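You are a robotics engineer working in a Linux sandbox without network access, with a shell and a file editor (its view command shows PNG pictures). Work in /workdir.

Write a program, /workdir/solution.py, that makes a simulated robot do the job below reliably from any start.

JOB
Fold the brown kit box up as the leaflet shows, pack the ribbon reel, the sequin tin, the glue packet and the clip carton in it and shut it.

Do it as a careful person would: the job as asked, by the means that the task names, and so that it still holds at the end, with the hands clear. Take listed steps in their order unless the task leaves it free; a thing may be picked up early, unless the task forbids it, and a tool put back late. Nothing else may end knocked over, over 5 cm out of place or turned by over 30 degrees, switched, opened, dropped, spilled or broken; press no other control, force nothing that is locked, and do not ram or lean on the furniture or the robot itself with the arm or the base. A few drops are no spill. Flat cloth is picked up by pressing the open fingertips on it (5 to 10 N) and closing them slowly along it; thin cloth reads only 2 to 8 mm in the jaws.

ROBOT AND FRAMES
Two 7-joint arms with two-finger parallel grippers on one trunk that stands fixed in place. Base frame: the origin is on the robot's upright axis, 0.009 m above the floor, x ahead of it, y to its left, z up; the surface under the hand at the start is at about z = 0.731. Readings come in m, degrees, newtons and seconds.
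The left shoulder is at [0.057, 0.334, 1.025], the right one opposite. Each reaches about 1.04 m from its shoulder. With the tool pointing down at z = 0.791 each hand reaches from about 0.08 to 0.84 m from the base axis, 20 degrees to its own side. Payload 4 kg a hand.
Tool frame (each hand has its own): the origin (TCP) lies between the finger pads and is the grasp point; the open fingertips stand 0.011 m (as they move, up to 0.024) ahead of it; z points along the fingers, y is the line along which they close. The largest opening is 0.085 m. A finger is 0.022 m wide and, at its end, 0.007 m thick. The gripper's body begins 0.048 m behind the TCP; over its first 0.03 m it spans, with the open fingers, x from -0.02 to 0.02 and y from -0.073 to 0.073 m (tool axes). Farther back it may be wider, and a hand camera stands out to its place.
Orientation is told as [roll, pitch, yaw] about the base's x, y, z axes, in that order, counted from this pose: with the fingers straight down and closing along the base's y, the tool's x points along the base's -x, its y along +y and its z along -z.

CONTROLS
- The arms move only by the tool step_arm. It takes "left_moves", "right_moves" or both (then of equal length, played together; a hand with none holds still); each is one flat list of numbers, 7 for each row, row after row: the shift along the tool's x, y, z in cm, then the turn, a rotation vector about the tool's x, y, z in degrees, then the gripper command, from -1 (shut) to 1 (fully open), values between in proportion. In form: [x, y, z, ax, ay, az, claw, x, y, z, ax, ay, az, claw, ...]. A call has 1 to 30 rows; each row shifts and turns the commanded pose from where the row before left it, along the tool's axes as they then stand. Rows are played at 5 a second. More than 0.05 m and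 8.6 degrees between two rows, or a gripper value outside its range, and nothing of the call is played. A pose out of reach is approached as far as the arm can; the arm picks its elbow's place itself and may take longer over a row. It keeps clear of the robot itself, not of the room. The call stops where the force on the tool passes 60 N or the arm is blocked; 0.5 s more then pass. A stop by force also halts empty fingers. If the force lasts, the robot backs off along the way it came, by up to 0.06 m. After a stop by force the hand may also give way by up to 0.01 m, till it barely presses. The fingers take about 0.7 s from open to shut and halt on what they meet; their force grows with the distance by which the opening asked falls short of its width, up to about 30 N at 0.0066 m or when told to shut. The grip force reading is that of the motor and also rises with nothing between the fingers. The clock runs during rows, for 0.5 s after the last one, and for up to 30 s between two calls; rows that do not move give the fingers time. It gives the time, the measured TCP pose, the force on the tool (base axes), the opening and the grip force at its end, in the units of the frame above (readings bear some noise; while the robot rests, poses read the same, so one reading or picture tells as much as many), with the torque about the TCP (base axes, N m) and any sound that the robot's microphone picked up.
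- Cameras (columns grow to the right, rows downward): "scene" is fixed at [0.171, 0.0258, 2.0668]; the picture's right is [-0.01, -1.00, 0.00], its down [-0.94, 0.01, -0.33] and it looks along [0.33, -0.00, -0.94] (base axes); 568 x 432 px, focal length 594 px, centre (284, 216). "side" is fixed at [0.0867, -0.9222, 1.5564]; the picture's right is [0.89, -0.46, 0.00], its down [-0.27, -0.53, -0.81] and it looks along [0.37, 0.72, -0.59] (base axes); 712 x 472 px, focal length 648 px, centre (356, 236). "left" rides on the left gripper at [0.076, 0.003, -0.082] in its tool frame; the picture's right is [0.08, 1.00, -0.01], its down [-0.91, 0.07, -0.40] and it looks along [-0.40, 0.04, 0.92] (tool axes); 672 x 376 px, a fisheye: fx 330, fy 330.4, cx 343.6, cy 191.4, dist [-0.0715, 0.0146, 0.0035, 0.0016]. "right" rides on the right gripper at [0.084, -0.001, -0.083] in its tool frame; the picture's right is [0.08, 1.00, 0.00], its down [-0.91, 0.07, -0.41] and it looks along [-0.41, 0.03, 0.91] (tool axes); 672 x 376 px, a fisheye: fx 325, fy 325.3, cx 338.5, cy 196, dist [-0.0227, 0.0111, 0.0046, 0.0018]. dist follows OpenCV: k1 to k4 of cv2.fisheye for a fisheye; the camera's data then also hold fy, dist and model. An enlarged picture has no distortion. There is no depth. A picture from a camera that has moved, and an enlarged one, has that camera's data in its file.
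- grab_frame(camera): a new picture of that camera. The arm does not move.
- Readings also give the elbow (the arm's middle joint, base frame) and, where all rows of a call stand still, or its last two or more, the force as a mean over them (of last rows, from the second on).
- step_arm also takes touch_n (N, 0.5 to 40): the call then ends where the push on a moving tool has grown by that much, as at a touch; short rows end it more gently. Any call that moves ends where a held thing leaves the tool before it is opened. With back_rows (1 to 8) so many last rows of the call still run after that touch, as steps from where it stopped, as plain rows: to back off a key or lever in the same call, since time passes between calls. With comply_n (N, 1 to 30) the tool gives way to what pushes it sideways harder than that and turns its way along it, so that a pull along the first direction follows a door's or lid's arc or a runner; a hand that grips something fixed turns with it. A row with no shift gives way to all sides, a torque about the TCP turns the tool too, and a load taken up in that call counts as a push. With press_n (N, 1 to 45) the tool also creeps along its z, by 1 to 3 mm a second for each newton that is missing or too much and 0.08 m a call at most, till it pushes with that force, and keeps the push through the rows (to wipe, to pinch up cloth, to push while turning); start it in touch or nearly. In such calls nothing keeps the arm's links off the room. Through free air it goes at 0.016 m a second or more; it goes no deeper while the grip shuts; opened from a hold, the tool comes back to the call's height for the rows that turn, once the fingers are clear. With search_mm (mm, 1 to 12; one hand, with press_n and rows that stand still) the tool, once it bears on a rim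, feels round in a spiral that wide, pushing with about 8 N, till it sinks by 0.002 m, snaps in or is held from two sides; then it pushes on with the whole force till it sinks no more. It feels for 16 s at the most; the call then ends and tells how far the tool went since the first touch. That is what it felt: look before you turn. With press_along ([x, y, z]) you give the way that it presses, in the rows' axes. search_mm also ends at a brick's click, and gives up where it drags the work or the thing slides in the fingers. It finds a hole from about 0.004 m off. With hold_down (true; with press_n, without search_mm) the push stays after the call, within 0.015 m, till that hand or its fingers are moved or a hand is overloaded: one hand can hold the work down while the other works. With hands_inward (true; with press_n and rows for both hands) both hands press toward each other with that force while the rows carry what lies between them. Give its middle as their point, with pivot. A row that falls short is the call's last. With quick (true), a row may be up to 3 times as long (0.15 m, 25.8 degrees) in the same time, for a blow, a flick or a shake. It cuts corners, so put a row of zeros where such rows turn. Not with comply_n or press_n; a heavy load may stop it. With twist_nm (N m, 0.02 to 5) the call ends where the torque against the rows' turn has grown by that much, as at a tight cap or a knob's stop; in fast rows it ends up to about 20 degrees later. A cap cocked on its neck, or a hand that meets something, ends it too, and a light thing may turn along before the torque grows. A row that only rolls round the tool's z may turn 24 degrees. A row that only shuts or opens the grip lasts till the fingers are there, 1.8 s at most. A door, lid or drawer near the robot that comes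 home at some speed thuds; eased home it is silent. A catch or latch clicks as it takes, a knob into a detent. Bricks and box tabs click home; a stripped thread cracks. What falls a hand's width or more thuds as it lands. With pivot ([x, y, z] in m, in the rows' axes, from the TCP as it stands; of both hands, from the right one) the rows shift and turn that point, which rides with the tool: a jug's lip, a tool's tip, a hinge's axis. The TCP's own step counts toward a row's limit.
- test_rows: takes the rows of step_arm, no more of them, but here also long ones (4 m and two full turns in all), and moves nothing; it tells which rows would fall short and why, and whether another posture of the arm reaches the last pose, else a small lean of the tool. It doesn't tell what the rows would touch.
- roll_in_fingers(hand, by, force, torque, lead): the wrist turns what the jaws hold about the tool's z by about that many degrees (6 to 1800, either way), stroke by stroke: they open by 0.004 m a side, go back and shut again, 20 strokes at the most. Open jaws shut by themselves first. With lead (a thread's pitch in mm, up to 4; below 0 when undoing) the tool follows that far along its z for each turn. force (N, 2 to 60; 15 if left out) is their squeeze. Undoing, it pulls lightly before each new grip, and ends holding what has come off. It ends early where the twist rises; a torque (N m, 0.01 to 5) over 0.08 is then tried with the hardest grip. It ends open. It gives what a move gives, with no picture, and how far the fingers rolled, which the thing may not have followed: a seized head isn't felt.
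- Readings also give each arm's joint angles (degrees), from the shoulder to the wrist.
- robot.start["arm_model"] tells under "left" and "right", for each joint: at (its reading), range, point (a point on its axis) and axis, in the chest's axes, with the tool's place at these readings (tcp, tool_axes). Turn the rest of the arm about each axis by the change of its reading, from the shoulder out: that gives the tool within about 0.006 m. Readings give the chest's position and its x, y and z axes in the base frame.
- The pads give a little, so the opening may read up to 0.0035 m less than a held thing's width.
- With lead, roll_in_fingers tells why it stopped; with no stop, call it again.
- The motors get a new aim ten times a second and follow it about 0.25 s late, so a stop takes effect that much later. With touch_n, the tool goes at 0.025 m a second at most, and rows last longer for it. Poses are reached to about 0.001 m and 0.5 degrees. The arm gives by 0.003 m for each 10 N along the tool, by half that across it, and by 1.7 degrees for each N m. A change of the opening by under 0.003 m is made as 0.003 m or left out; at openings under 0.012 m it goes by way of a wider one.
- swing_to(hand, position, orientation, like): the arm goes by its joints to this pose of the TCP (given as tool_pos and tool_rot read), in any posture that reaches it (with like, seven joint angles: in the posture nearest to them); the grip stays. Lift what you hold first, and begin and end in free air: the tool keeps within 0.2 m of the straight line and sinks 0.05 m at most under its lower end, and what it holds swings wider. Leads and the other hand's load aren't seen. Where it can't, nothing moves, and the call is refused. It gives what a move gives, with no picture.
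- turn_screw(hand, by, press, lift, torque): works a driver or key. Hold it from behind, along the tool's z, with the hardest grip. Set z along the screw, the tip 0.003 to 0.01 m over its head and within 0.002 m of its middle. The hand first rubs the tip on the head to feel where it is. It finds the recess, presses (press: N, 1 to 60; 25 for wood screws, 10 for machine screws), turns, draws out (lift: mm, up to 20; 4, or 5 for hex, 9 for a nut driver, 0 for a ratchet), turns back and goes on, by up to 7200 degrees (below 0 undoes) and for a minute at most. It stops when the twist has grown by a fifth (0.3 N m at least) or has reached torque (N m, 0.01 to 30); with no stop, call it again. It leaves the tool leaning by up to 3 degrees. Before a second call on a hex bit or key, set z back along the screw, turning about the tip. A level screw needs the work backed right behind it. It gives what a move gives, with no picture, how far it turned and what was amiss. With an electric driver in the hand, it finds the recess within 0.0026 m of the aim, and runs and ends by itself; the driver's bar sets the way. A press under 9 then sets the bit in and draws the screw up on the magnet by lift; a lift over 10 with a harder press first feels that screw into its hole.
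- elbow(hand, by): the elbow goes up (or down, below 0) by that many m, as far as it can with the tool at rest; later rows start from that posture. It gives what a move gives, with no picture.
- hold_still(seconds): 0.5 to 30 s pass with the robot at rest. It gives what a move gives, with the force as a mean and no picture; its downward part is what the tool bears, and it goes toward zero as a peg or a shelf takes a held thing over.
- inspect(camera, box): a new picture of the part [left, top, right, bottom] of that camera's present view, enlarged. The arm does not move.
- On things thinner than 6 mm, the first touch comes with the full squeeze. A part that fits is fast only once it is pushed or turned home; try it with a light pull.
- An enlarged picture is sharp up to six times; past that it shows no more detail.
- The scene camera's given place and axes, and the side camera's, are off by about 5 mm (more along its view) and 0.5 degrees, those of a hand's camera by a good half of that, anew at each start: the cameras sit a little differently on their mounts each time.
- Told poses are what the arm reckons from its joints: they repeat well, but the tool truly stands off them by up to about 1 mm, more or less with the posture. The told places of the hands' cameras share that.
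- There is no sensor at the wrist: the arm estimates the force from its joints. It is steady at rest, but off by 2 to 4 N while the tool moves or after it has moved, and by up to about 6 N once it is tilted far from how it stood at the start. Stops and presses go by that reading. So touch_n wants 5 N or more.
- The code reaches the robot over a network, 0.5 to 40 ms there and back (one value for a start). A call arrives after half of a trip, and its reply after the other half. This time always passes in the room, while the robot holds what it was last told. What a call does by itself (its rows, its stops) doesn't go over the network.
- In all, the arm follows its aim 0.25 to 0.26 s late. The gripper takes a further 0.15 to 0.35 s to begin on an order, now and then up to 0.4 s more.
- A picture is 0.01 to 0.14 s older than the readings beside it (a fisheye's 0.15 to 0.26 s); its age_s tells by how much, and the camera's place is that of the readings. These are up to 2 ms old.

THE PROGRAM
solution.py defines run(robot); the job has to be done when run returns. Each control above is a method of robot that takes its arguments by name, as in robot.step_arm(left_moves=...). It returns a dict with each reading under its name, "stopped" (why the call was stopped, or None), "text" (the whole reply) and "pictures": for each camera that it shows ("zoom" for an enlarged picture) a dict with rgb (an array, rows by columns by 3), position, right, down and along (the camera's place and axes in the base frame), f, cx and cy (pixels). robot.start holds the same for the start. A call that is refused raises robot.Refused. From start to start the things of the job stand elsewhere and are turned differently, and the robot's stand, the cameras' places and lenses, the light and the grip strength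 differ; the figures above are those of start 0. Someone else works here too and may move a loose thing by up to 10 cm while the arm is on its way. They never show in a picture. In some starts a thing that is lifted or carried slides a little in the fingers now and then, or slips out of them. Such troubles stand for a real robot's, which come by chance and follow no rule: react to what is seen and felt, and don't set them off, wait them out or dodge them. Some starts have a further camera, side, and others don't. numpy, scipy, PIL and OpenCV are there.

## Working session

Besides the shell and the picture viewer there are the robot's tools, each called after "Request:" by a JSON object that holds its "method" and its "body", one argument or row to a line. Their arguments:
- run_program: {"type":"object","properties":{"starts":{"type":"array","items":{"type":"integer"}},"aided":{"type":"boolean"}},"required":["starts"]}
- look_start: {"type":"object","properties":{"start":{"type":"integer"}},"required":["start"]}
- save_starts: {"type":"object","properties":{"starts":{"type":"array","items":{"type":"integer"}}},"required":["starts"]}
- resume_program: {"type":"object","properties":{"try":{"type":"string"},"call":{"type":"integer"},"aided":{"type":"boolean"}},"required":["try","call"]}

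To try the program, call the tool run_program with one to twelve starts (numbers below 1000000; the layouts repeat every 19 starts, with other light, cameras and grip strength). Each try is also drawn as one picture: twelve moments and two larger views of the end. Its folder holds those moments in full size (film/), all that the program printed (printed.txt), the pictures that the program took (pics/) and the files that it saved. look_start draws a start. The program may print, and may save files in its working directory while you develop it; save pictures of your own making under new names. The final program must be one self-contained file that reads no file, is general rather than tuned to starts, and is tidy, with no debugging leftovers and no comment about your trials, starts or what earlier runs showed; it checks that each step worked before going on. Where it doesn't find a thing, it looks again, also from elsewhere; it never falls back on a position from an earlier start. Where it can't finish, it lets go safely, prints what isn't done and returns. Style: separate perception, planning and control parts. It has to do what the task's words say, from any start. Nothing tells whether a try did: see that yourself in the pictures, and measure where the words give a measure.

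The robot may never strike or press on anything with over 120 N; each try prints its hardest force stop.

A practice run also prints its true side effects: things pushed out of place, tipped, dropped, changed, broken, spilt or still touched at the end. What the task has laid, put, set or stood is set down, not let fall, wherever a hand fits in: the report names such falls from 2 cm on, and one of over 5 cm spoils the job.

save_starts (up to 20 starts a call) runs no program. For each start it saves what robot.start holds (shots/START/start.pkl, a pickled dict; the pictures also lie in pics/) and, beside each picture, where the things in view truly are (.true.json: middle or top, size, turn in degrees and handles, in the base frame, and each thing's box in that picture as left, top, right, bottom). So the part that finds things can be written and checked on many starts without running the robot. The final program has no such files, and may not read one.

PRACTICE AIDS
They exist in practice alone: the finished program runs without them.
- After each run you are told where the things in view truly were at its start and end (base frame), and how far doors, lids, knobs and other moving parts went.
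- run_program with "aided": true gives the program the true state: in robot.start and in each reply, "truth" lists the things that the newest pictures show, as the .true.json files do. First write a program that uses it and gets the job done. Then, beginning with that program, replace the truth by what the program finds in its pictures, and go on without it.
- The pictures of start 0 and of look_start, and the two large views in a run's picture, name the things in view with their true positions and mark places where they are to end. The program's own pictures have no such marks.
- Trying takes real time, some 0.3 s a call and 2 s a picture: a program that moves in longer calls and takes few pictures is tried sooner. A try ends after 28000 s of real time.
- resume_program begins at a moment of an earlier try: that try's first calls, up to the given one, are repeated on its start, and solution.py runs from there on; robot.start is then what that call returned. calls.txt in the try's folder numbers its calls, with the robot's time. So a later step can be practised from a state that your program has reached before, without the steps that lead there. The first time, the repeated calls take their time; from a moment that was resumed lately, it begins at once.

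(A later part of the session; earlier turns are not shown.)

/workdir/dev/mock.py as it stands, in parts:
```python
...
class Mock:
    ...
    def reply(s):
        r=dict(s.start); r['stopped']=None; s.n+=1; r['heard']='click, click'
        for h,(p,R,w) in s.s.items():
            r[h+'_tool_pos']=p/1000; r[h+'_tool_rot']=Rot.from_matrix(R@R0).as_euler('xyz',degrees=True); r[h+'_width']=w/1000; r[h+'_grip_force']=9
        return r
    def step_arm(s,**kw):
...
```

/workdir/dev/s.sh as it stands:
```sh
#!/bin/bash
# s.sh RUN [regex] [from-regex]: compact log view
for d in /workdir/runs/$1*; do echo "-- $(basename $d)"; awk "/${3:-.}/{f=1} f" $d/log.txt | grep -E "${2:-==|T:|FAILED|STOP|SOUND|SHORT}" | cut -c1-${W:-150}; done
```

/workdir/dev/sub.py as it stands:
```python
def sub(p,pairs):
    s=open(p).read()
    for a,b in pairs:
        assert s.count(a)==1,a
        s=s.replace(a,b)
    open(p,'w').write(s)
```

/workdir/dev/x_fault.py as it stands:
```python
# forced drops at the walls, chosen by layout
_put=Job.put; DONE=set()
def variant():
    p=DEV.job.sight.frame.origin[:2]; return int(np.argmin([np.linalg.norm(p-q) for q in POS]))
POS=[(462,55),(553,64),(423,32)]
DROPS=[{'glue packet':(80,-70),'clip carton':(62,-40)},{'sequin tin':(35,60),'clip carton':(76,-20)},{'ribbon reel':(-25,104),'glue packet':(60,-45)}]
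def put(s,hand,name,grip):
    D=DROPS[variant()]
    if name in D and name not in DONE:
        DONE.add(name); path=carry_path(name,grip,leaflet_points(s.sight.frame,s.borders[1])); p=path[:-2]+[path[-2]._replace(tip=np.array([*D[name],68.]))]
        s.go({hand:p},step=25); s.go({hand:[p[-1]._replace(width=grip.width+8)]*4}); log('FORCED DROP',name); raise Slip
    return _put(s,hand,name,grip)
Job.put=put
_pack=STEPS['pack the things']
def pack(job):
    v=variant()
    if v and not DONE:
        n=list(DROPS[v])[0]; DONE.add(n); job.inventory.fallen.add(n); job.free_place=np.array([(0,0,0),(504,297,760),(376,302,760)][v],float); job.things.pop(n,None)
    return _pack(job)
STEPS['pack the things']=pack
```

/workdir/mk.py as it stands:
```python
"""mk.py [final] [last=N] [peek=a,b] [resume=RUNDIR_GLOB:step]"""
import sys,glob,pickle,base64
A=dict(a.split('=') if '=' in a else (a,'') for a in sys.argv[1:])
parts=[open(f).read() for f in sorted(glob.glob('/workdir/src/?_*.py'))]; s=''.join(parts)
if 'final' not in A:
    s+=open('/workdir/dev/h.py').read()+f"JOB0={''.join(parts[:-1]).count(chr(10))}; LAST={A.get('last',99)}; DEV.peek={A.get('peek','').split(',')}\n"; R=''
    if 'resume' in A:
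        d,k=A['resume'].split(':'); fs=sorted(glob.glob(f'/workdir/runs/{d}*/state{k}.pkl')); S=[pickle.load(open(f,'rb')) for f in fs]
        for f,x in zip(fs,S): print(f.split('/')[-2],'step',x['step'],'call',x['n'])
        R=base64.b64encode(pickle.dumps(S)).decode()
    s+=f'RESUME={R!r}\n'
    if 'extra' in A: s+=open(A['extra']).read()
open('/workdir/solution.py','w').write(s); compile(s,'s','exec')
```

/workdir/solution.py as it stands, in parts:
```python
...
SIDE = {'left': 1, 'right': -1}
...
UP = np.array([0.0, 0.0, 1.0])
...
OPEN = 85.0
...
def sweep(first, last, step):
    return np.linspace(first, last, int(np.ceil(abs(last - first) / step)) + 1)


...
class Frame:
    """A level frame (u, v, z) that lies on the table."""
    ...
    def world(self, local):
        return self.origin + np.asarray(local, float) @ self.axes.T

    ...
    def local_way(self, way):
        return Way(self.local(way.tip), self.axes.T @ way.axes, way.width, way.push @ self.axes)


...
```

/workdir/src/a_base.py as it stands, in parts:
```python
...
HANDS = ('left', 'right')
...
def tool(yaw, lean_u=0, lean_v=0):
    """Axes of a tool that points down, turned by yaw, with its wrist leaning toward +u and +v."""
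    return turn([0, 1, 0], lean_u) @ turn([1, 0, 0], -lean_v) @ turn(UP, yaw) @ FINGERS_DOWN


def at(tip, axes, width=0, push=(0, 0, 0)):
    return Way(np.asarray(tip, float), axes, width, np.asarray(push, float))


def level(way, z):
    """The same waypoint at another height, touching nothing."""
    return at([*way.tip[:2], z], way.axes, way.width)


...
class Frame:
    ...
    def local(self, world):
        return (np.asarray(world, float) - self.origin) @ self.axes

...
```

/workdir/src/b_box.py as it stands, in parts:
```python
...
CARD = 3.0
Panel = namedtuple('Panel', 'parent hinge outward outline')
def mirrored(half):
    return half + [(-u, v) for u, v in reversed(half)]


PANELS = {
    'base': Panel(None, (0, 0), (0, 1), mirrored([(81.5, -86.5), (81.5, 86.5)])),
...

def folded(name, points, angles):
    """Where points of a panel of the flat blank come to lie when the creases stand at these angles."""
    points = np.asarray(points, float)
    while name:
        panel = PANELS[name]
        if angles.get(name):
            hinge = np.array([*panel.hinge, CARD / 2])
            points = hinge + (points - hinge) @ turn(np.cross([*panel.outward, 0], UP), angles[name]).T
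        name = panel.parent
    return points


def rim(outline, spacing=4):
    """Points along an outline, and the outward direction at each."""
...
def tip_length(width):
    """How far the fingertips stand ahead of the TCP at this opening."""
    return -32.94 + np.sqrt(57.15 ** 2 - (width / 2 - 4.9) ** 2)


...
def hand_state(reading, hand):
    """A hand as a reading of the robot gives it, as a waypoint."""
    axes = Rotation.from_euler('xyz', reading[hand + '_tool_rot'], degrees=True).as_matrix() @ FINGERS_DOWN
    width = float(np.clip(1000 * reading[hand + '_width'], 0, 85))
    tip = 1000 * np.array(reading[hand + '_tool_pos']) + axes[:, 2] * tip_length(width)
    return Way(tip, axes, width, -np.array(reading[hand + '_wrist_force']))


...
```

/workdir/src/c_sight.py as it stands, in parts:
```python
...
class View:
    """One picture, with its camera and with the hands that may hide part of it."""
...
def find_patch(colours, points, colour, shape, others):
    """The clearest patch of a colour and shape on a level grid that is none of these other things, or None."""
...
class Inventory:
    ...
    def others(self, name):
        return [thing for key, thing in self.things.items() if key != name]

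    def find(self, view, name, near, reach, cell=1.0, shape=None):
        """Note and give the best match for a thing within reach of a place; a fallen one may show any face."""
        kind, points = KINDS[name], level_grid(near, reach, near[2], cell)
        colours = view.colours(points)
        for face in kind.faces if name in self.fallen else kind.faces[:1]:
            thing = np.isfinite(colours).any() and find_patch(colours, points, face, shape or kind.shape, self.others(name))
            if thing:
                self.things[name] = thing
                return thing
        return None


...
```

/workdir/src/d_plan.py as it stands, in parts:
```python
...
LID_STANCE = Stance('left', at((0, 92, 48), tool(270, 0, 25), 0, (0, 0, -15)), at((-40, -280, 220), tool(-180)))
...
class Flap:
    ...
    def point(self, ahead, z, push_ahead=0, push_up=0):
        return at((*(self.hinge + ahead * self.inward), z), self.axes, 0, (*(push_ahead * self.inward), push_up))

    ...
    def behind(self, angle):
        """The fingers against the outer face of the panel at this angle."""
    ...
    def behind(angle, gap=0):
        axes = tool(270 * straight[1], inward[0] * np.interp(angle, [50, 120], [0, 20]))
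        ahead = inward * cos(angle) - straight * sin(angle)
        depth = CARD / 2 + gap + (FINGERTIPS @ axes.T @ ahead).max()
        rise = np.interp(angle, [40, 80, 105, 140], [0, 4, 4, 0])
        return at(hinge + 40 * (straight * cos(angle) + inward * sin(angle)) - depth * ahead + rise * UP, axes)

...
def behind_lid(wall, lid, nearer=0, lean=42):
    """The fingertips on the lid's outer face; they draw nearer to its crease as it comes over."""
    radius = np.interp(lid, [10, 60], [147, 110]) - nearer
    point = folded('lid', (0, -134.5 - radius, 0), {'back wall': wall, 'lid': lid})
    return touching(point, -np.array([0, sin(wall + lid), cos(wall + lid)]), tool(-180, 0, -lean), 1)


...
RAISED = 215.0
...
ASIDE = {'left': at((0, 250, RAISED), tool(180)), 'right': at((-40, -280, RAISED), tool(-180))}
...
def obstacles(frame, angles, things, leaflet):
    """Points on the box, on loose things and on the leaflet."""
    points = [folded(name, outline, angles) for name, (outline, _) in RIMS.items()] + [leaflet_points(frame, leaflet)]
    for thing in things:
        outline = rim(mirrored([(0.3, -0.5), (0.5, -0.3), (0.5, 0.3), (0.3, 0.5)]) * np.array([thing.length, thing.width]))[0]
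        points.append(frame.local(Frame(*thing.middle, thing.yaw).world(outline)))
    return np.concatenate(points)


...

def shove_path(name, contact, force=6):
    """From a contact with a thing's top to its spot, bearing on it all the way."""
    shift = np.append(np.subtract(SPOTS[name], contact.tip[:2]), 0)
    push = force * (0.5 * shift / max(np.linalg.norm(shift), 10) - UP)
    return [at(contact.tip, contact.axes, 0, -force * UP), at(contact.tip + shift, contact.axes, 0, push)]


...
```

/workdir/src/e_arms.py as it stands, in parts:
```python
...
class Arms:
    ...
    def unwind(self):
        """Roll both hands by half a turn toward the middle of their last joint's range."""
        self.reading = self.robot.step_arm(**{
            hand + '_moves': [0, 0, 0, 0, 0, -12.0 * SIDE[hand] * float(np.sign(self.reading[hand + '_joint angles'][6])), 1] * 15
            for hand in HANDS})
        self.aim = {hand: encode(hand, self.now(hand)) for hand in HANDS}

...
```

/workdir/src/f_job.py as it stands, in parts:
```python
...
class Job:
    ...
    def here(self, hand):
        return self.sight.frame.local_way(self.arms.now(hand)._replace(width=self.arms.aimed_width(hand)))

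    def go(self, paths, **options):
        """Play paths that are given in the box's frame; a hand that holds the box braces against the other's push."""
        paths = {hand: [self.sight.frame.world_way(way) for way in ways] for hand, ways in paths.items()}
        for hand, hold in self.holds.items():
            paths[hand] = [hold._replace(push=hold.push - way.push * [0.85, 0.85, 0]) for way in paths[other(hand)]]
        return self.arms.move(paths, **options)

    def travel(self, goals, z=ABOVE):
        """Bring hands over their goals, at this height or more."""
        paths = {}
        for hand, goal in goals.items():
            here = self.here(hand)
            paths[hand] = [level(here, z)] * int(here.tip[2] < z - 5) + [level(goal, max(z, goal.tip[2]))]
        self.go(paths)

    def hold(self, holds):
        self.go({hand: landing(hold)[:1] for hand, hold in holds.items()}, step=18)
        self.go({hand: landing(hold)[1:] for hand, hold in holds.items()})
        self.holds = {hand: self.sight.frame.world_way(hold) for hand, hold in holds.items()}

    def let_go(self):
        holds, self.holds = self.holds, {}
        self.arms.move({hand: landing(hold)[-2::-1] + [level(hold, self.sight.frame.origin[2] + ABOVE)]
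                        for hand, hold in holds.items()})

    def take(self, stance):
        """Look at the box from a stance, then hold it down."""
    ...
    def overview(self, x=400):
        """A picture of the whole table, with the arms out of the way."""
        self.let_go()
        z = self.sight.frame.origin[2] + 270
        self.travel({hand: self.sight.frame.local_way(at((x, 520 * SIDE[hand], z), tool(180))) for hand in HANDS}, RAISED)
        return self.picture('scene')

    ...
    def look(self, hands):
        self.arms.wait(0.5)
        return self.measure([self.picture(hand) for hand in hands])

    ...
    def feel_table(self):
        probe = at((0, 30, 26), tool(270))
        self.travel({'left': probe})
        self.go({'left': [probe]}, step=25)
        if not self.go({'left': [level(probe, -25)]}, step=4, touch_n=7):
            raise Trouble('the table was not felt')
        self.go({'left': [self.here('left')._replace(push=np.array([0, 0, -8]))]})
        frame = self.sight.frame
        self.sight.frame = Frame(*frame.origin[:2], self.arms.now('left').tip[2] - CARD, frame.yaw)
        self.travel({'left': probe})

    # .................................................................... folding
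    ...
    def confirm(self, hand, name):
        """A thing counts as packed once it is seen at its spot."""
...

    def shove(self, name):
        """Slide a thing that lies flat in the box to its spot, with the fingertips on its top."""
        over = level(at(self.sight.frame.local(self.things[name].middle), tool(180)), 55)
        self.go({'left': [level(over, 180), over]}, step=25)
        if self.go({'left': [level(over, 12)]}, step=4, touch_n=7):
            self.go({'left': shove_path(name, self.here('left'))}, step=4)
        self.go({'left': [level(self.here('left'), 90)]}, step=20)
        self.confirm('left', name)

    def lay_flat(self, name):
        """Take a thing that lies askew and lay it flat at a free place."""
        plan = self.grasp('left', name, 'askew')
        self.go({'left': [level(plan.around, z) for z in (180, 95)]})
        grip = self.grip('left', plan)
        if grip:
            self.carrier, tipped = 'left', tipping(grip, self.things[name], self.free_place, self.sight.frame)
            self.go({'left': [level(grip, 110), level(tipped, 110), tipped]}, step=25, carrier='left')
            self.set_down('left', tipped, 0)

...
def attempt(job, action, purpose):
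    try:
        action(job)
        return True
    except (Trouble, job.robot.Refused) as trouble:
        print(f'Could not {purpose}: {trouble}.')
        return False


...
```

Request:
{"method": "resume_program", "body": {
  "try": "057_start13",
  "call": 264,
  "aided": true
}}

```text
start 13: the program ran to its end; ended at 781 s after 195 calls; force stops 0; side effects: none; picture: runs/069_start13/film.png
truly, at the start (base frame, m): brown kit box middle [0.373, -0.049, 0.748], turned 175.0 degrees; ribbon reel middle [0.38, 0.196, 0.756], turned -91.0 degrees; brown kit box inside top [0.373, -0.05, 0.749], turned 175.0 degrees; sequin tin middle [0.483, 0.193, 0.756], turned -134.0 degrees; glue packet middle [0.317, -0.467, 0.756], turned -84.0 degrees; clip carton middle [0.434, -0.461, 0.755], turned -71.0 degrees; brown kit box front wall middle [0.382, 0.062, 0.748], turned to -0.0 degrees (shut 90.0, open 0.0); brown kit box wall top middle [0.384, 0.089, 0.748], turned to -0.0 degrees (shut 90.0, open 0.0); brown kit box inner wall middle [0.386, 0.116, 0.748], turned to 0.0 degrees (shut 90.0, open 0.0); brown kit box right front ear middle [0.277, 0.072, 0.748], turned to -0.0 degrees (shut 90.0, open 0.0); brown kit box left front ear middle [0.487, 0.055, 0.748], turned to -0.0 degrees (shut 90.0, open 0.0); brown kit box right side middle [0.267, -0.04, 0.748], turned to 0.0 degrees (shut 90.0, open 0.0); brown kit box left side middle [0.478, -0.057, 0.748], turned to 0.0 degrees (shut 90.0, open 0.0); brown kit box left lid wing middle [0.45, -0.275, 0.748], turned to 0.0 degrees (shut 90.0, open 0.0); brown kit box lid flap middle [0.347, -0.365, 0.748], turned to 0.0 degrees (shut 90.0, open 0.0); brown kit box back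 wall middle [0.364, -0.159, 0.748], turned to -0.0 degrees (shut 90.0, open 0.0)
truly, at the end (base frame, m): brown kit box middle [0.463, 0.061, 0.748], turned 165.0 degrees; ribbon reel middle [0.436, 0.089, 0.759], turned -61.0 degrees; brown kit box inside top [0.462, 0.06, 0.749], turned 165.0 degrees; glue packet middle [0.423, 0.025, 0.759], turned 75.0 degrees; clip carton middle [0.482, 0.012, 0.758], turned 75.0 degrees; brown kit box wall top middle [0.484, 0.142, 0.796], turned to 90.5 degrees (shut 90.0, open 0.0); brown kit box front wall middle [0.485, 0.145, 0.772], turned to 89.4 degrees (shut 90.0, open 0.0); brown kit box inner wall middle [0.483, 0.138, 0.772], turned to 88.7 degrees (shut 90.0, open 0.0); brown kit box lid flap middle [0.482, 0.134, 0.77], turned to 85.3 degrees (shut 90.0, open 0.0); brown kit box left front ear middle [0.535, 0.128, 0.772], turned to 89.6 degrees (shut 90.0, open 0.0); brown kit box lid middle [0.461, 0.055, 0.793], turned to 94.4 degrees (shut 90.0, open 0.0); brown kit box right lid wing middle [0.389, 0.077, 0.774], turned to 97.1 degrees (shut 90.0, open 0.0); brown kit box right side middle [0.384, 0.083, 0.772], turned to 89.6 degrees (shut 90.0, open 0.0); tumbler middle [0.5, 0.422, 0.792], turned -113.0 degrees; brown kit box left lid wing middle [0.533, 0.038, 0.774], turned to 97.9 degrees (shut 90.0, open 0.0); brown kit box left side middle [0.541, 0.04, 0.772], turned to 89.6 degrees (shut 90.0, open 0.0)
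truly, parts that move: brown kit box front wall turns from 90 (shut) to 0 (open) degrees: -0 at the start, -0 to 89.4 on the way, 89.4 at the end; brown kit box wall top turns from 90 (shut) to 0 (open) degrees: -0 at the start, -0 to 90.6 on the way, 90.5 at the end; brown kit box inner wall turns from 90 (shut) to 0 (open) degrees: 0 at the start, 0 to 88.7 on the way, 88.7 at the end; brown kit box right front ear turns from 90 (shut) to 0 (open) degrees: -0 at the start, -0 to 89.6 on the way, 89.6 at the end; brown kit box left front ear turns from 90 (shut) to 0 (open) degrees: -0 at the start, -0 to 89.6 on the way, 89.6 at the end; brown kit box right side turns from 90 (shut) to 0 (open) degrees: 0 at the start, 0 to 89.6 on the way, 89.6 at the end; brown kit box left side turns from 90 (shut) to 0 (open) degrees: 0 at the start, 0 to 89.6 on the way, 89.6 at the end; brown kit box left lid wing turns from 90 (shut) to 0 (open) degrees: 0 at the start, 0 to 98.1 on the way, 97.9 at the end
The glue packet slipped out of the fingers.
The clip carton slipped out of the fingers.
The box is folded, packed and shut.
```

```bash
cd /workdir && W=150 dev/s.sh 069_start13 "." "FORCED DROP clip" | grep -v overview | head -32
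```

```text
-- 069_start13
FORCED DROP clip carton
  #404 fit 0.99 462.4,55.9,-14.9  K=40
  #404 scene clip carton: 474.4,-397.9,5.7,50.8,37.4 err 0.4,4.1,0.7,-0.2,4.4
#405 pick:356 |l -0,251,215
#406 pick:357 |r 100,-445,215 w=53.3 g=0
#407 pick:360 |r 101,-445,89 w=53.3 g=0
  #409 right clip carton: 475.3,-402.4,5.2,51.7,34.2 err 1.3,-0.4,0.2,0.7,1.2
#410 pick:365 |r 131,-439,79 w=50.3 g=0
#411 pick:366 |r 131.4,-439.1,39.9 w=50.3 g=0
  #413 right clip carton: 478.6,-402.2,4.5,55.1,32.4 err 4.6,-0.2,-0.5,4.1,-0.6
#414 grip:347 |r 131.1,-438.8,3.6 w=50.3 g=0
#415 grip:349 |r 130.8,-438.3,3.7 w=35.2 g=0
#416 grip:349 |r 130.8,-438.3,3.5 w=33.3 g=2
#418 put:399 |r 31.4,-42.8,68.5 w=32.9 g=15
#419 put:399 |r 32.0,-42.8,52.8 w=32.9 g=14
  #422 fit 0.87 462.9,57.3,-14.7 err 0.4,1.3,0.3
#423 put:401 |r 31.4,-43.1,33.9 w=32.9 g=15
#424 set_down:379 |r 31.7,-42.7,6.7 w=32.9 g=15
#425 set_down:382 |r 31.9,-42.8,6.8 w=41.1 g=0
#426 set_down:383 |r 32,-43,100 w=40.7 g=0
#427 confirm:387 |r 32,-74,90 w=41.1 g=0
  #429 right clip carton: 483.1,7.9,74.1,50.8,33.0 err 0.1,0.9,-0.9,-0.2,-0.0
#430 check_contents:472 |r -39,-280,215
#431 check_contents:473 |l -10,-9,139
  #433 left ribbon reel: 436.4,84.8,-90.0,43.7,43.7 err 0.4,0.8,0.0,-3.3,-3.3
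  #433 left sequin tin: 496.4,67.5,14.0,50.2,50.2 err 0.4,0.5,0.0,-1.8,-1.8
  #433 left glue packet: 422.7,21.3,75.1,49.3,39.8 err -0.3,2.3,0.1,0.3,0.8
  #433 left clip carton: 483.4,9.4,74.7,52.0,34.6 err 0.4,2.4,-0.3,1.0,1.6
== 7 shut the lid call 434 t=718
#435 shut:513 |l -0,249,215
#436 take:52 |r -39,-280,220
```

Request:
{"method": "resume_program", "body": {
  "try": "057_start10",
  "call": 292,
  "aided": true
}}

```text
start 10: the program ran to its end; ended at 1095 s after 417 calls; force stops 0; side effects: kit box hangs over the edge; picture: runs/070_start10/film.png
truly, at the start (base frame, m): brown kit box middle [0.458, 0.04, 0.735], turned -169.0 degrees; ribbon reel middle [0.376, 0.302, 0.742], turned -94.0 degrees; brown kit box inside top [0.459, 0.039, 0.737], turned -169.0 degrees; sequin tin middle [0.474, 0.297, 0.744], turned -74.0 degrees; glue packet middle [0.438, -0.36, 0.744], turned -56.0 degrees; clip carton middle [0.518, -0.384, 0.742], turned -125.0 degrees; brown kit box left front ear middle [0.541, 0.17, 0.735], turned to -0.0 degrees (shut 90.0, open 0.0); brown kit box wall top middle [0.433, 0.176, 0.735], turned to -0.0 degrees (shut 90.0, open 0.0); brown kit box front wall middle [0.438, 0.149, 0.735], turned to -0.0 degrees (shut 90.0, open 0.0); brown kit box inner wall middle [0.428, 0.203, 0.735], turned to 0.0 degrees (shut 90.0, open 0.0); brown kit box left side middle [0.562, 0.06, 0.735], turned to 0.0 degrees (shut 90.0, open 0.0); brown kit box right front ear middle [0.334, 0.131, 0.735], turned to -0.0 degrees (shut 90.0, open 0.0); brown kit box lid middle [0.498, -0.172, 0.735], turned to 0.0 degrees (shut 90.0, open 0.0); brown kit box lid flap middle [0.517, -0.271, 0.735], turned to 0.0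 degrees (shut 90.0, open 0.0); brown kit box left lid wing middle [0.593, -0.158, 0.735], turned to 0.0 degrees (shut 90.0, open 0.0); box leaflet middle [0.734, 0.018, 0.866], turned -84.0 degrees
truly, at the end (base frame, m): brown kit box middle [0.254, 0.013, 0.735], turned -176.0 degrees; ribbon reel middle [0.219, 0.033, 0.745], turned 140.0 degrees; brown kit box inside top [0.254, 0.011, 0.737], turned -176.0 degrees; sequin tin middle [0.284, 0.036, 0.747], turned -56.0 degrees; glue packet middle [0.26, -0.033, 0.747], turned -84.0 degrees; clip carton middle [0.292, -0.029, 0.756], turned -84.0 degrees; brown kit box lid flap middle [0.271, -0.242, 0.877], turned to 61.5 degrees (shut 90.0, open 0.0); brown kit box right lid wing middle [0.192, -0.175, 0.828], turned to 97.4 degrees (shut 90.0, open 0.0); brown kit box lid middle [0.267, -0.178, 0.811], turned to -1.1 degrees (shut 90.0, open 0.0); brown kit box wall top middle [0.248, 0.097, 0.783], turned to 90.2 degrees (shut 90.0, open 0.0); brown kit box left lid wing middle [0.34, -0.165, 0.827], turned to 99.2 degrees (shut 90.0, open 0.0); brown kit box front wall middle [0.248, 0.1, 0.759], turned to 89.4 degrees (shut 90.0, open 0.0); brown kit box inner wall middle [0.248, 0.093, 0.76], turned to 88.9 degrees (shut 90.0, open 0.0); brown kit box left front ear middle [0.3, 0.1, 0.76], turned to 89.6 degrees (shut 90.0, open 0.0); brown kit box right front ear middle [0.196, 0.093, 0.76], turned to 89.6 degrees (shut 90.0, open 0.0); brown kit box left side middle [0.335, 0.019, 0.759], turned to 89.4 degrees (shut 90.0, open 0.0)
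truly, parts that move: brown kit box left front ear turns from 90 (shut) to 0 (open) degrees: -0 at the start, -0 to 89.6 on the way, 89.6 at the end; brown kit box wall top turns from 90 (shut) to 0 (open) degrees: -0 at the start, -0 to 90.2 on the way, 90.2 at the end; brown kit box front wall turns from 90 (shut) to 0 (open) degrees: -0 at the start, -0 to 89.4 on the way, 89.4 at the end; brown kit box inner wall turns from 90 (shut) to 0 (open) degrees: 0 at the start, 0 to 88.9 on the way, 88.9 at the end; brown kit box left side turns from 90 (shut) to 0 (open) degrees: 0 at the start, 0 to 89.4 on the way, 89.4 at the end; brown kit box right front ear turns from 90 (shut) to 0 (open) degrees: -0 at the start, -0 to 89.6 on the way, 89.6 at the end; brown kit box lid turns from 90 (shut) to 0 (open) degrees: 0 at the start, -1.1 to 0 on the way, -1.1 at the end; brown kit box lid flap turns from 90 (shut) to 0 (open) degrees: 0 at the start, 0 to 61.5 on the way, 61.5 at the end
The glue packet slipped out of the fingers.
Could not pack the things: not seen in the box: clip carton.
Could not shut the lid: a path could not be followed.
Could not shut the lid: a path could not be followed.
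Could not shut the lid: a path could not be followed.
Not done: shut the lid.
```

```bash
cd /workdir && grep -B4 "FORCED DROP clip" runs/069_start13/log.txt | cut -c1-150; W=150 dev/s.sh 070_start10 "." "FORCED DROP glue" | grep -v overview | head -26
```

```text
#398 grip:349 |r 105.5,-506.8,4.1 w=33.3 g=4
#400 put:697 |r 136.8,-416.9,32.0 w=28.5 g=0 STOP in row 16 (right hand): the held thing left the tool; the 
#401 put:697 |r 62.3,-40.8,68.2 w=28.5 g=0
#402 put:697 |r 62.4,-40.9,67.8 w=36.3 g=0
FORCED DROP clip carton
-- 070_start10
FORCED DROP glue packet
  #357 fit 1.00 423.4,32.7,13.6  K=40
  #357 scene glue packet: 490.2,0.1,-76.0,52.8,52.3 err -1.8,-0.9,0.0,0.8,11.3
#358 retrieve:429 |l -0,249,215 |r -39,-280,214
#359 retrieve:431 |l 41,0,180
  #361 left glue packet: 491.9,2.9,-76.0,49.0,36.1 err -0.1,1.9,0.0,-3.0,-4.9 ASKEW z=35 true 59,-46,14 tilt 0
#362 retrieve:431 |l 11,45,180
  #364 left glue packet: 491.1,5.5,-76.0,49.4,39.7 err -0.9,4.5,0.0,-2.6,-1.3 ASKEW z=35 true 59,-46,14 tilt 0
#365 retrieve:431 |l -7,-46,180
  #367 left glue packet: 490.7,0.5,-75.5,51.7,43.1 err -1.3,-0.5,0.5,-0.3,2.1 ASKEW z=24 true 59,-46,14 tilt 0
  #370 left glue packet: 490.8,0.5,-76.0,51.9,43.6 err -1.2,-0.5,0.0,-0.1,2.6 ASKEW z=23 true 59,-46,14 tilt 0
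  #370 left glue packet: 490.7,0.6,-75.1,51.8,43.1 err -1.3,-0.4,0.9,-0.2,2.1
#371 shove:409 |l 59.4,-46.0,54.9
#372 shove:410 |l 59.9,-46.1,23.0 STOP in row 11 (left hand): the force on the tool changed by as
#373 shove:411 |l -31.3,-44.8,22.7 f=-3,0,-9
#374 shove:412 |l -32,-47,91
#375 confirm:387 |l -64,-48,90
#377 confirm:389 left T: K=38 box -56.8,3.3,-3.8
  #377 left glue packet: 419.9,-17.7,-78.1,51.9,41.9 err -1.1,-0.7,-0.1,-0.1,0.9
  #379 fit 0.22 443.3,34.6,9.9  K=38
  #379 fit 1.00 366.9,20.9,10.0  K=38
  #379 scene glue packet: 418.8,-18.0,-78.7,53.6,47.7 err -2.2,-1.0,-0.7,1.6,6.7
#380 retrieve:429 |l -1,248,215 |r -39,-281,216
#381 retrieve:431 |l 39,-2,181
  #383 left glue packet: 423.2,-14.9,-77.9,49.0,39.7 err 2.2,2.1,0.1,-3.0,-1.3 ASKEW z=35 true 47,-47,14 tilt 0
```

```bash
cd /workdir
python3 - <<'E'
exec(open('dev/sub.py').read())
s=open('src/f_job.py').read()
a=s.index("    def shove(self, name):"); b=s.index("    def lay_flat(self, name):")
s=s[:a]+'''    def shove(self, name):
        """Hold the box down and slide a thing that lies flat in it to its spot, with the fingertips on its top."""
        over = level(at(self.sight.frame.local(self.things[name].middle), tool(-180)), 55)
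        self.travel(ASIDE, RAISED)
        self.take(LID_STANCE)
        self.go({'right': [level(over, RAISED), over]}, step=25)
        if self.go({'right': [level(over, 12)]}, step=4, touch_n=6):
            self.go({'right': shove_path(name, self.here('right'))}, step=4)
        self.go({'right': [level(self.here('right'), 90)]}, step=20)
        self.let_go()
        self.look(HANDS)
        self.confirm('right', name)

'''+s[b:]
open('src/f_job.py','w').write(s)
sub('src/d_plan.py',[("def shove_path(name, contact, force=6):","def shove_path(name, contact, force=4):")])
E
python3 mk.py resume=057:6 extra=dev/x_fault.py
```

```text
057_start10 step 6 call 292
057_start13 step 6 call 264
057_start8 step 6 call 307
```

Request:
{"method": "resume_program", "body": {
  "try": "057_start10",
  "call": 292,
  "aided": true
}}

```text
start 10: the program ran to its end; ended at 753 s after 149 calls; force stops 0; side effects: kit dots was dropped, not set down; picture: runs/071_start10/film.png
truly, at the start (base frame, m): brown kit box middle [0.458, 0.04, 0.735], turned -169.0 degrees; ribbon reel middle [0.376, 0.302, 0.742], turned -94.0 degrees; brown kit box inside top [0.459, 0.039, 0.737], turned -169.0 degrees; sequin tin middle [0.474, 0.297, 0.744], turned -74.0 degrees; glue packet middle [0.438, -0.36, 0.744], turned -56.0 degrees; clip carton middle [0.518, -0.384, 0.742], turned -125.0 degrees; brown kit box left front ear middle [0.541, 0.17, 0.735], turned to -0.0 degrees (shut 90.0, open 0.0); brown kit box wall top middle [0.433, 0.176, 0.735], turned to -0.0 degrees (shut 90.0, open 0.0); brown kit box front wall middle [0.438, 0.149, 0.735], turned to -0.0 degrees (shut 90.0, open 0.0); brown kit box inner wall middle [0.428, 0.203, 0.735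], turned to 0.0 degrees (shut 90.0, open 0.0); brown kit box left side middle [0.562, 0.06, 0.735], turned to 0.0 degrees (shut 90.0, open 0.0); brown kit box right front ear middle [0.334, 0.131, 0.735], turned to -0.0 degrees (shut 90.0, open 0.0); brown kit box lid middle [0.498, -0.172, 0.735], turned to 0.0 degrees (shut 90.0, open 0.0); brown kit box lid flap middle [0.517, -0.271, 0.735], turned to 0.0 degrees (shut 90.0, open 0.0); brown kit box left lid wing middle [0.593, -0.158, 0.735], turned to 0.0 degrees (shut 90.0, open 0.0); box leaflet middle [0.734, 0.018, 0.866], turned -84.0 degrees
truly, at the end (base frame, m): brown kit box middle [0.423, 0.039, 0.735], turned -167.0 degrees; ribbon reel middle [0.386, 0.051, 0.745], turned 153.0 degrees; brown kit box inside top [0.423, 0.037, 0.737], turned -167.0 degrees; sequin tin middle [0.448, 0.066, 0.747], turned -45.0 degrees; glue packet middle [0.405, -0.013, 0.747], turned -75.0 degrees; clip carton middle [0.464, 0.002, 0.745], turned -76.0 degrees; brown kit box wall top middle [0.403, 0.12, 0.783], turned to 90.1 degrees (shut 90.0, open 0.0); brown kit box front wall middle [0.402, 0.124, 0.759], turned to 89.4 degrees (shut 90.0, open 0.0); brown kit box inner wall middle [0.404, 0.117, 0.76], turned to 89.0 degrees (shut 90.0, open 0.0); brown kit box lid flap middle [0.405, 0.113, 0.757], turned to 87.2 degrees (shut 90.0, open 0.0); brown kit box left front ear middle [0.454, 0.132, 0.759], turned to 89.6 degrees (shut 90.0, open 0.0); brown kit box lid middle [0.424, 0.034, 0.78], turned to 92.9 degrees (shut 90.0, open 0.0); brown kit box left lid wing middle [0.495, 0.053, 0.761], turned to 99.2 degrees (shut 90.0, open 0.0); brown kit box right lid wing middle [0.351, 0.019, 0.761], turned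 to 97.4 degrees (shut 90.0, open 0.0); brown kit box right side middle [0.343, 0.02, 0.759], turned to 89.5 degrees (shut 90.0, open 0.0); brown kit box left side middle [0.502, 0.058, 0.759], turned to 89.5 degrees (shut 90.0, open 0.0)
truly, parts that move: brown kit box left front ear turns from 90 (shut) to 0 (open) degrees: -0 at the start, -0 to 89.6 on the way, 89.6 at the end; brown kit box wall top turns from 90 (shut) to 0 (open) degrees: -0 at the start, -0 to 90.2 on the way, 90.1 at the end; brown kit box front wall turns from 90 (shut) to 0 (open) degrees: -0 at the start, -0 to 90 on the way, 89.4 at the end; brown kit box inner wall turns from 90 (shut) to 0 (open) degrees: 0 at the start, 0 to 89 on the way, 89 at the end; brown kit box left side turns from 90 (shut) to 0 (open) degrees: 0 at the start, 0 to 89.5 on the way, 89.5 at the end; brown kit box right front ear turns from 90 (shut) to 0 (open) degrees: -0 at the start, -0 to 89.6 on the way, 89.6 at the end; brown kit box lid turns from 90 (shut) to 0 (open) degrees: 0 at the start, -0.1 to 92.9 on the way, 92.9 at the end; brown kit box lid flap turns from 90 (shut) to 0 (open) degrees: 0 at the start, 0 to 109.2 on the way, 87.2 at the end
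The glue packet slipped out of the fingers.
The box is folded, packed and shut.
```

```bash
cd /workdir && W=150 dev/s.sh $(ls runs | tail -1) "." "shove" | grep -v overview | head -30
```

```text
-- 071_start10
#370 shove:409 |l -1,250,215
#371 take:52 |r -40,-279,219
#372 take:53 |l -0,93,110
  #375 fit 0.99 423.6,31.5,13.5 err -0.8,-2.4,-0.0
#376 hold:39 |l 0.7,90.6,56.9
#377 hold:40 |l 0.7,90.8,49.5 f=1,-2,-18
#378 shove:411 |r 57.9,-44.5,52.4
#379 shove:412 |l 0.7,91.0,49.7 |r 57.3,-44.5,22.8 STOP in row 10 (right hand): the force on the tool changed by a
#380 shove:413 |l 0.7,90.8,49.3 f=1,-1,-20 |r -30.1,-44.1,22.7
#381 shove:414 |r -30,-45,92
#382 let_go:45 |l 0,91,79
  #385 fit 0.95 424.2,32.5,13.4 err -0.2,-1.2,-0.1
#386 confirm:387 |r -60,-46,91
  #388 right glue packet: 405.4,-17.7,-75.5,51.9,43.0 err -0.6,0.3,-0.5,-0.1,2.0
#389 pick:356 |l 1,250,214
#390 pick:357 |r -29,-442,216 w=64.1 g=0
#391 pick:360 |r -29,-443,91 w=64.1 g=0
  #393 right clip carton: 518.9,-383.9,55.3,58.7,38.8 err 0.9,0.1,0.3,-1.3,-0.2
#394 pick:365 |r -3,-427,80 w=54.9 g=0
#395 pick:366 |r -3.4,-427.4,41.0 w=54.9 g=0
  #397 right clip carton: 520.8,-381.1,55.0,62.9,38.5 err 2.8,2.9,0.0,2.9,-0.5
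#398 grip:347 |r -3.1,-426.6,4.8 w=54.9 g=0
#399 grip:349 |r -3.3,-426.6,4.6 w=40.9 g=0
#400 grip:349 |r -3.4,-426.7,4.4 w=38.9 g=4
#402 put:399 |r 31.0,-42.5,54.8 w=38.4 g=14
  #405 fit 0.85 424.0,32.9,13.4 err -0.5,-0.9,-0.1
#406 put:401 |r 30.6,-42.1,35.5 w=38.4 g=14
#407 set_down:379 |r 31.7,-43.1,8.1 w=38.4 g=15
#408 set_down:382 |r 31.7,-42.8,9.4 w=46.8 g=0
```

```bash
cd /workdir && cp -r src old/src_071 && python3 mk.py final && awk 'length>120{print FILENAME":"FNR": "length": "$0}' src/*.py; python3 -m pyflakes solution.py 2>&1 | head; python3 -m pycodestyle --max-line-length=120 solution.py 2>&1 | head -5; grep -n -B3 "^# ====\|^# ----" solution.py | cut -c1-110 | head -90
```

```text
src/b_box.py:32: 122:         PANELS[f'{_end} {_name}'] = Panel(_parent, *(np.multiply(part, [_s, 1]) for part in (_hinge, _outward, _outline)))
src/c_sight.py:135: 122:         return View(camera, reply['pictures'][camera], self.mounts[camera], [hand_state(reading, hand) for hand in HANDS])
src/c_sight.py:156: 121:             corners = Frame(*origin, yaw).world(folded(name, [(*corner, CARD) for corner in panel.outline], self.angles))
src/c_sight.py:157: 122:             cast = eye + (corners - eye) * (origin[2] + CARD - eye[2]) / np.minimum(corners[:, 2:] - eye[2], -10) - origin
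src/c_sight.py:236: 123:                 rise = ndimage.correlate1d(strips, side * np.repeat([-1, 1], 5) / 5, axis=0) * (side * steps > 20)[:, None]
src/c_sight.py:286: 124:             thing = np.isfinite(colours).any() and find_patch(colours, points, face, shape or kind.shape, self.others(name))
src/d_plan.py:72: 122:         there = [self.point(-self.length - 20, 12)] + [self.behind(a) for a in (*sweep(35, 90, 11), *sweep(100, top, 11))]
src/d_plan.py:103: 124:     return [behind(0, 28)] + [behind(angle) for angle in sweep(0, top, 12)], [behind(angle) for angle in sweep(top, 60, 18)]
src/d_plan.py:202: 121:     return frame.local(foot.point + along * foot.half_length * np.cross(UP, foot.inward) + up * (UP - 0.6 * foot.inward))
src/d_plan.py:209: 126:         outline = rim(mirrored([(0.3, -0.5), (0.5, -0.3), (0.5, 0.3), (0.3, 0.5)]) * np.array([thing.length, thing.width]))[0]
src/d_plan.py:341: 122:     return [{hand: at((np.clip(x, 400, 520), y + 140 * SIDE[hand], z + height), tool(yaw * SIDE[hand])) for hand in HANDS}
src/d_plan.py:357: 123:     return {hand: hold._replace(push=-UP * (4 + 12 * ways[hand] / max(*ways.values(), 1))) for hand, hold in holds.items()}
src/e_arms.py:30: 125:     return np.array([*(way.tip - way.axes[:, 2] * tip_length(way.width)), *lean.as_rotvec(degrees=True)[:2], yaw, way.width])
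src/e_arms.py:68: 130:             hand + '_moves': [0, 0, 0, 0, 0, -12.0 * SIDE[hand] * float(np.sign(self.reading[hand + '_joint angles'][6])), 1] * 15
src/f_job.py:68: 122:         self.travel({hand: self.sight.frame.local_way(at((x, 520 * SIDE[hand], z), tool(180))) for hand in HANDS}, RAISED)
src/f_job.py:321: 127:         self.go({'right': [behind_lid(wall, 0) for wall in sweep(90, 25, 7)] + [at((0, -350, z), axes) for z in (90, RAISED)]})
python3.13: No module named pyflakes
python3.13: No module named pycodestyle
14-from scipy import ndimage, optimize
15-from scipy.spatial.transform import Rotation
16-
17:# ======================================================================== geometry
--
100-        return Way(self.local(way.tip), self.axes.T @ way.axes, way.width, way.push @ self.axes)
101-
102-
103:# ------------------------------------------------------------------------ the box and the hands
--
191-    return np.max([z, np.abs(y) - across, x - ahead, -x - behind, between], axis=0)
192-
193-
194:# ======================================================================== perception
--
491-    return last + np.linalg.lstsq(np.vstack(across), misses, rcond=1e-3)[0]
492-
493-
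494:# ======================================================================== planning
495-
496:# ------------------------------------------------------------------------ folding
--
641-    return at((-22, v, 51 + lean / 8), tool(270, 0, lean), 0, (0, 0, -force))
642-
643-
644:# ------------------------------------------------------------------------ the lid
--
675-    return at(edge + [0, 10 + gap, lean / 5 - 12], tool(270, 0, lean), 0, (0, -force, 0))
676-
677-
678:# ------------------------------------------------------------------------ packing
--
767-    return path + [at(corner, axes, grip.width) for corner in corners + [(*SPOTS[name], z) for z in (high,
768-
769-
770:# ------------------------------------------------------------------------ where to work
--
859-    return [Frame(*values).world_way(hold)._replace(push=push) for values in np.linspace(start, end, count
860-
861-
862:# ======================================================================== control
863-
864:# ------------------------------------------------------------------------ the arms
--
998-        return played
999-
1000-
1001:# ------------------------------------------------------------------------ the job
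```

```bash
cd /workdir && python3 - <<'E'
exec(open('dev/sub.py').read())
s=open('src/b_box.py').read()
a=s.index("PANELS = {"); b=s.index("def folded(")
s=s[:a]+'''def end_panels(end, sign):
    """The side, its ears and the lid's wing at the near or the far end of the box."""
    panels = {
        'side': ('base', (81.5, 0), (1, 0), [(81.5, -82.5), (128.8, -82.5), (128.8, 82.5), (81.5, 82.5)]),
        'front ear': (end + ' side', (81.5, 82.5), (0, 1),
                      [(84.5, 82.5), (126.7, 82.5), (126.7, 123.5), (116.7, 143), (84.5, 143)]),
        'back ear': (end + ' side', (81.5, -82.5), (0, -1),
                     [(84.5, -82.5), (126.7, -82.5), (126.7, -117.5), (117, -137), (84.5, -137)]),
        'wing': ('lid', (76.5, 0), (1, 0), [(76.5, -138.5), (85, -141.5), (91, -146), (99, -154), (108.5, -168),
                                            (116.3, -184), (116.3, -274), (76.5, -290)]),
    }
    return {f'{end} {name}': Panel(parent, *(np.multiply(part, [sign, 1]) for part in parts))
            for name, (parent, *parts) in panels.items()}


PANELS = {
    'base': Panel(None, (0, 0), (0, 1), mirrored([(81.5, -86.5), (81.5, 86.5)])),
    'front wall': Panel('base', (0, 86.5), (0, 1), mirrored([(82, 86.5), (82, 134.5)])),
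    'wall top': Panel('front wall', (0, 134.5), (0, 1), mirrored([(78.5, 134.5), (78.5, 141)])),
    'inner wall': Panel('wall top', (0, 141), (0, 1),
                        mirrored([(78.5, 141), (75.5, 187), (62, 187), (61, 190), (29, 190), (28, 187)])),
    'back wall': Panel('base', (0, -86.5), (0, -1), mirrored([(81.5, -86.5), (81.5, -134.5)])),
    'lid': Panel('back wall', (0, -134.5), (0, -1), mirrored([(77, -134.5), (77, -296.7)])),
    'flap': Panel('lid', (0, -296.7), (0, -1), mirrored([(71.5, -296.7), (60, -335.4)])),
    **end_panels('near', -1),
    **end_panels('far', 1),
}


'''+s[b:]
open('src/b_box.py','w').write(s)
sub('src/b_box.py',[("float(np.clip(1000 * reading[hand + '_width'], 0, 85))","float(np.clip(1000 * reading[hand + '_width'], 0, OPEN))")])
sub('src/c_sight.py',[
("        return View(camera, reply['pictures'][camera], self.mounts[camera], [hand_state(reading, hand) for hand in HANDS])\n",
 "        hands = [hand_state(reading, hand) for hand in HANDS]\n        return View(camera, reply['pictures'][camera], self.mounts[camera], hands)\n"),
('''            corners = Frame(*origin, yaw).world(folded(name, [(*corner, CARD) for corner in panel.outline], self.angles))
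            cast = eye + (corners - eye) * (origin[2] + CARD - eye[2]) / np.minimum(corners[:, 2:] - eye[2], -10) - origin
''','''            corners = folded(name, [(*corner, CARD) for corner in panel.outline], self.angles)
            rays = Frame(*origin, yaw).world(corners) - eye
            cast = eye + rays * (origin[2] + CARD - eye[2]) / np.minimum(rays[:, 2:], -10) - origin
'''),
('''                rise = ndimage.correlate1d(strips, side * np.repeat([-1, 1], 5) / 5, axis=0) * (side * steps > 20)[:, None]
''','''                rise = ndimage.correlate1d(strips, side * np.repeat([-1, 1], 5) / 5, axis=0)
                rise[side * steps <= 20] = 0
'''),
('''        for face in kind.faces if name in self.fallen else kind.faces[:1]:
            thing = np.isfinite(colours).any() and find_patch(colours, points, face, shape or kind.shape, self.others(name))
''','''        if not np.isfinite(colours).any():
            return None
        for face in kind.faces if name in self.fallen else kind.faces[:1]:
            thing = find_patch(colours, points, face, shape or kind.shape, self.others(name))
''')])
sub('src/d_plan.py',[
('''        there = [self.point(-self.length - 20, 12)] + [self.behind(a) for a in (*sweep(35, 90, 11), *sweep(100, top, 11))]
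        return there, [self.behind(angle) for angle in (*sweep(top, 95, 16), 75, 50)]
''','''        """Behind the lifted panel and over with it to this angle, and back."""
        there = [self.behind(angle) for angle in (*sweep(35, 90, 11), *sweep(100, top, 11))]
        back = [self.behind(angle) for angle in (*sweep(top, 95, 16), 75, 50)]
        return [self.point(-self.length - 20, 12)] + there, back
'''),
('''    return [behind(0, 28)] + [behind(angle) for angle in sweep(0, top, 12)], [behind(angle) for angle in sweep(top, 60, 18)]
''','''    there = [behind(0, 28)] + [behind(angle) for angle in sweep(0, top, 12)]
    return there, [behind(angle) for angle in sweep(top, 60, 18)]
'''),
('''    return frame.local(foot.point + along * foot.half_length * np.cross(UP, foot.inward) + up * (UP - 0.6 * foot.inward))
''','''    feet = foot.point + along * foot.half_length * np.cross(UP, foot.inward)
    return frame.local(feet + up * (UP - 0.6 * foot.inward))
'''),
('''    for thing in things:
        outline = rim(mirrored([(0.3, -0.5), (0.5, -0.3), (0.5, 0.3), (0.3, 0.5)]) * np.array([thing.length, thing.width]))[0]
''','''    octagon = np.array(mirrored([(0.3, -0.5), (0.5, -0.3), (0.5, 0.3), (0.3, 0.5)]))
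    for thing in things:
        outline = rim(octagon * [thing.length, thing.width])[0]
'''),
('''    return [{hand: at((np.clip(x, 400, 520), y + 140 * SIDE[hand], z + height), tool(yaw * SIDE[hand])) for hand in HANDS}
''','''    x = np.clip(x, 400, 520)
    return [{hand: at((x, y + 140 * SIDE[hand], z + height), tool(yaw * SIDE[hand])) for hand in HANDS}
'''),
('''    return {hand: hold._replace(push=-UP * (4 + 12 * ways[hand] / max(*ways.values(), 1))) for hand, hold in holds.items()}
''','''    longest = max(*ways.values(), 1)
    return {hand: hold._replace(push=-UP * (4 + 12 * ways[hand] / longest)) for hand, hold in holds.items()}
''')])
sub('src/e_arms.py',[
('''    return np.array([*(way.tip - way.axes[:, 2] * tip_length(way.width)), *lean.as_rotvec(degrees=True)[:2], yaw, way.width])
''','''    tcp = way.tip - way.axes[:, 2] * tip_length(way.width)
    return np.array([*tcp, *lean.as_rotvec(degrees=True)[:2], yaw, way.width])
'''),
('''        self.reading = self.robot.step_arm(**{
            hand + '_moves': [0, 0, 0, 0, 0, -12.0 * SIDE[hand] * float(np.sign(self.reading[hand + '_joint angles'][6])), 1] * 15
            for hand in HANDS})
''','''        rolls = {hand: -12 * SIDE[hand] * float(np.sign(self.reading[hand + '_joint angles'][6])) for hand in HANDS}
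        self.reading = self.robot.step_arm(**{hand + '_moves': [0, 0, 0, 0, 0, rolls[hand], 1] * 15 for hand in HANDS})
''')])
sub('src/f_job.py',[
('''        z = self.sight.frame.origin[2] + 270
        self.travel({hand: self.sight.frame.local_way(at((x, 520 * SIDE[hand], z), tool(180))) for hand in HANDS}, RAISED)
''','''        frame = self.sight.frame
        self.travel({hand: frame.local_way(at((x, 520 * SIDE[hand], frame.origin[2] + 270), tool(180)))
                     for hand in HANDS}, RAISED)
'''),
('''        self.go({'right': [behind_lid(wall, 0) for wall in sweep(90, 25, 7)] + [at((0, -350, z), axes) for z in (90, RAISED)]})
''','''        self.go({'right': [behind_lid(wall, 0) for wall in sweep(90, 25, 7)]
                 + [at((0, -350, z), axes) for z in (90, RAISED)]})
'''),
("    except (Trouble, job.robot.Refused) as trouble:","    except (Trouble, ValueError, job.robot.Refused) as trouble:")])
E
python3 mk.py final; awk 'length>120' solution.py; python3 - <<'E'
import ast,re,collections,glob,numpy as np
s=open('/workdir/solution.py').read(); t=ast.parse(s)
names=[n.name for n in ast.walk(t) if isinstance(n,(ast.FunctionDef,ast.ClassDef))]+[x.id for n in t.body if isinstance(n,ast.Assign) for x in ast.walk(n.targets[0]) if isinstance(x,ast.Name)]
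print('unused',[n for n in names if len(re.findall(r'\b'+n+r'\b',s))<2])
A={};B={}
exec(s,A); exec(''.join(open(f).read() for f in sorted(glob.glob('/workdir/old/src_071/?_*.py'))),B)
print(list(A['PANELS'])==list(B['PANELS']), all(np.allclose(A['RIMS'][k][0],B['RIMS'][k][0]) and A['PANELS'][k].parent==B['PANELS'][k].parent and np.allclose(A['PANELS'][k].hinge,B['PANELS'][k].hinge) and np.allclose(A['PANELS'][k].outward,B['PANELS'][k].outward) for k in A['PANELS']))
E
timeout 500 python3 dev/mock.py 0 5 2>&1 | grep -v "roll_home\|LANE"; python3 mk.py final; wc -l solution.py; tail -12 solution.py
```

```text
unused ['run']
True True
start 0
The box is folded, packed and shut.
  calls 320 time 482 pictures 58
start 5
The box is folded, packed and shut.
  calls 329 time 490 pictures 60
1587 solution.py


def run(robot):
    job, undone, setbacks = Job(robot), list(STEPS), 0
    while undone and setbacks < 3:
        if attempt(job, STEPS[undone[0]], undone[0]):
            undone, setbacks = undone[1:], 0
        else:
            setbacks += 1
            if not any(attempt(job, Job.withdraw, 'lift the hands clear') for _ in range(6)):
                break
    print(f'Not done: {", ".join(undone)}.' if undone else 'The box is folded, packed and shut.')
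```

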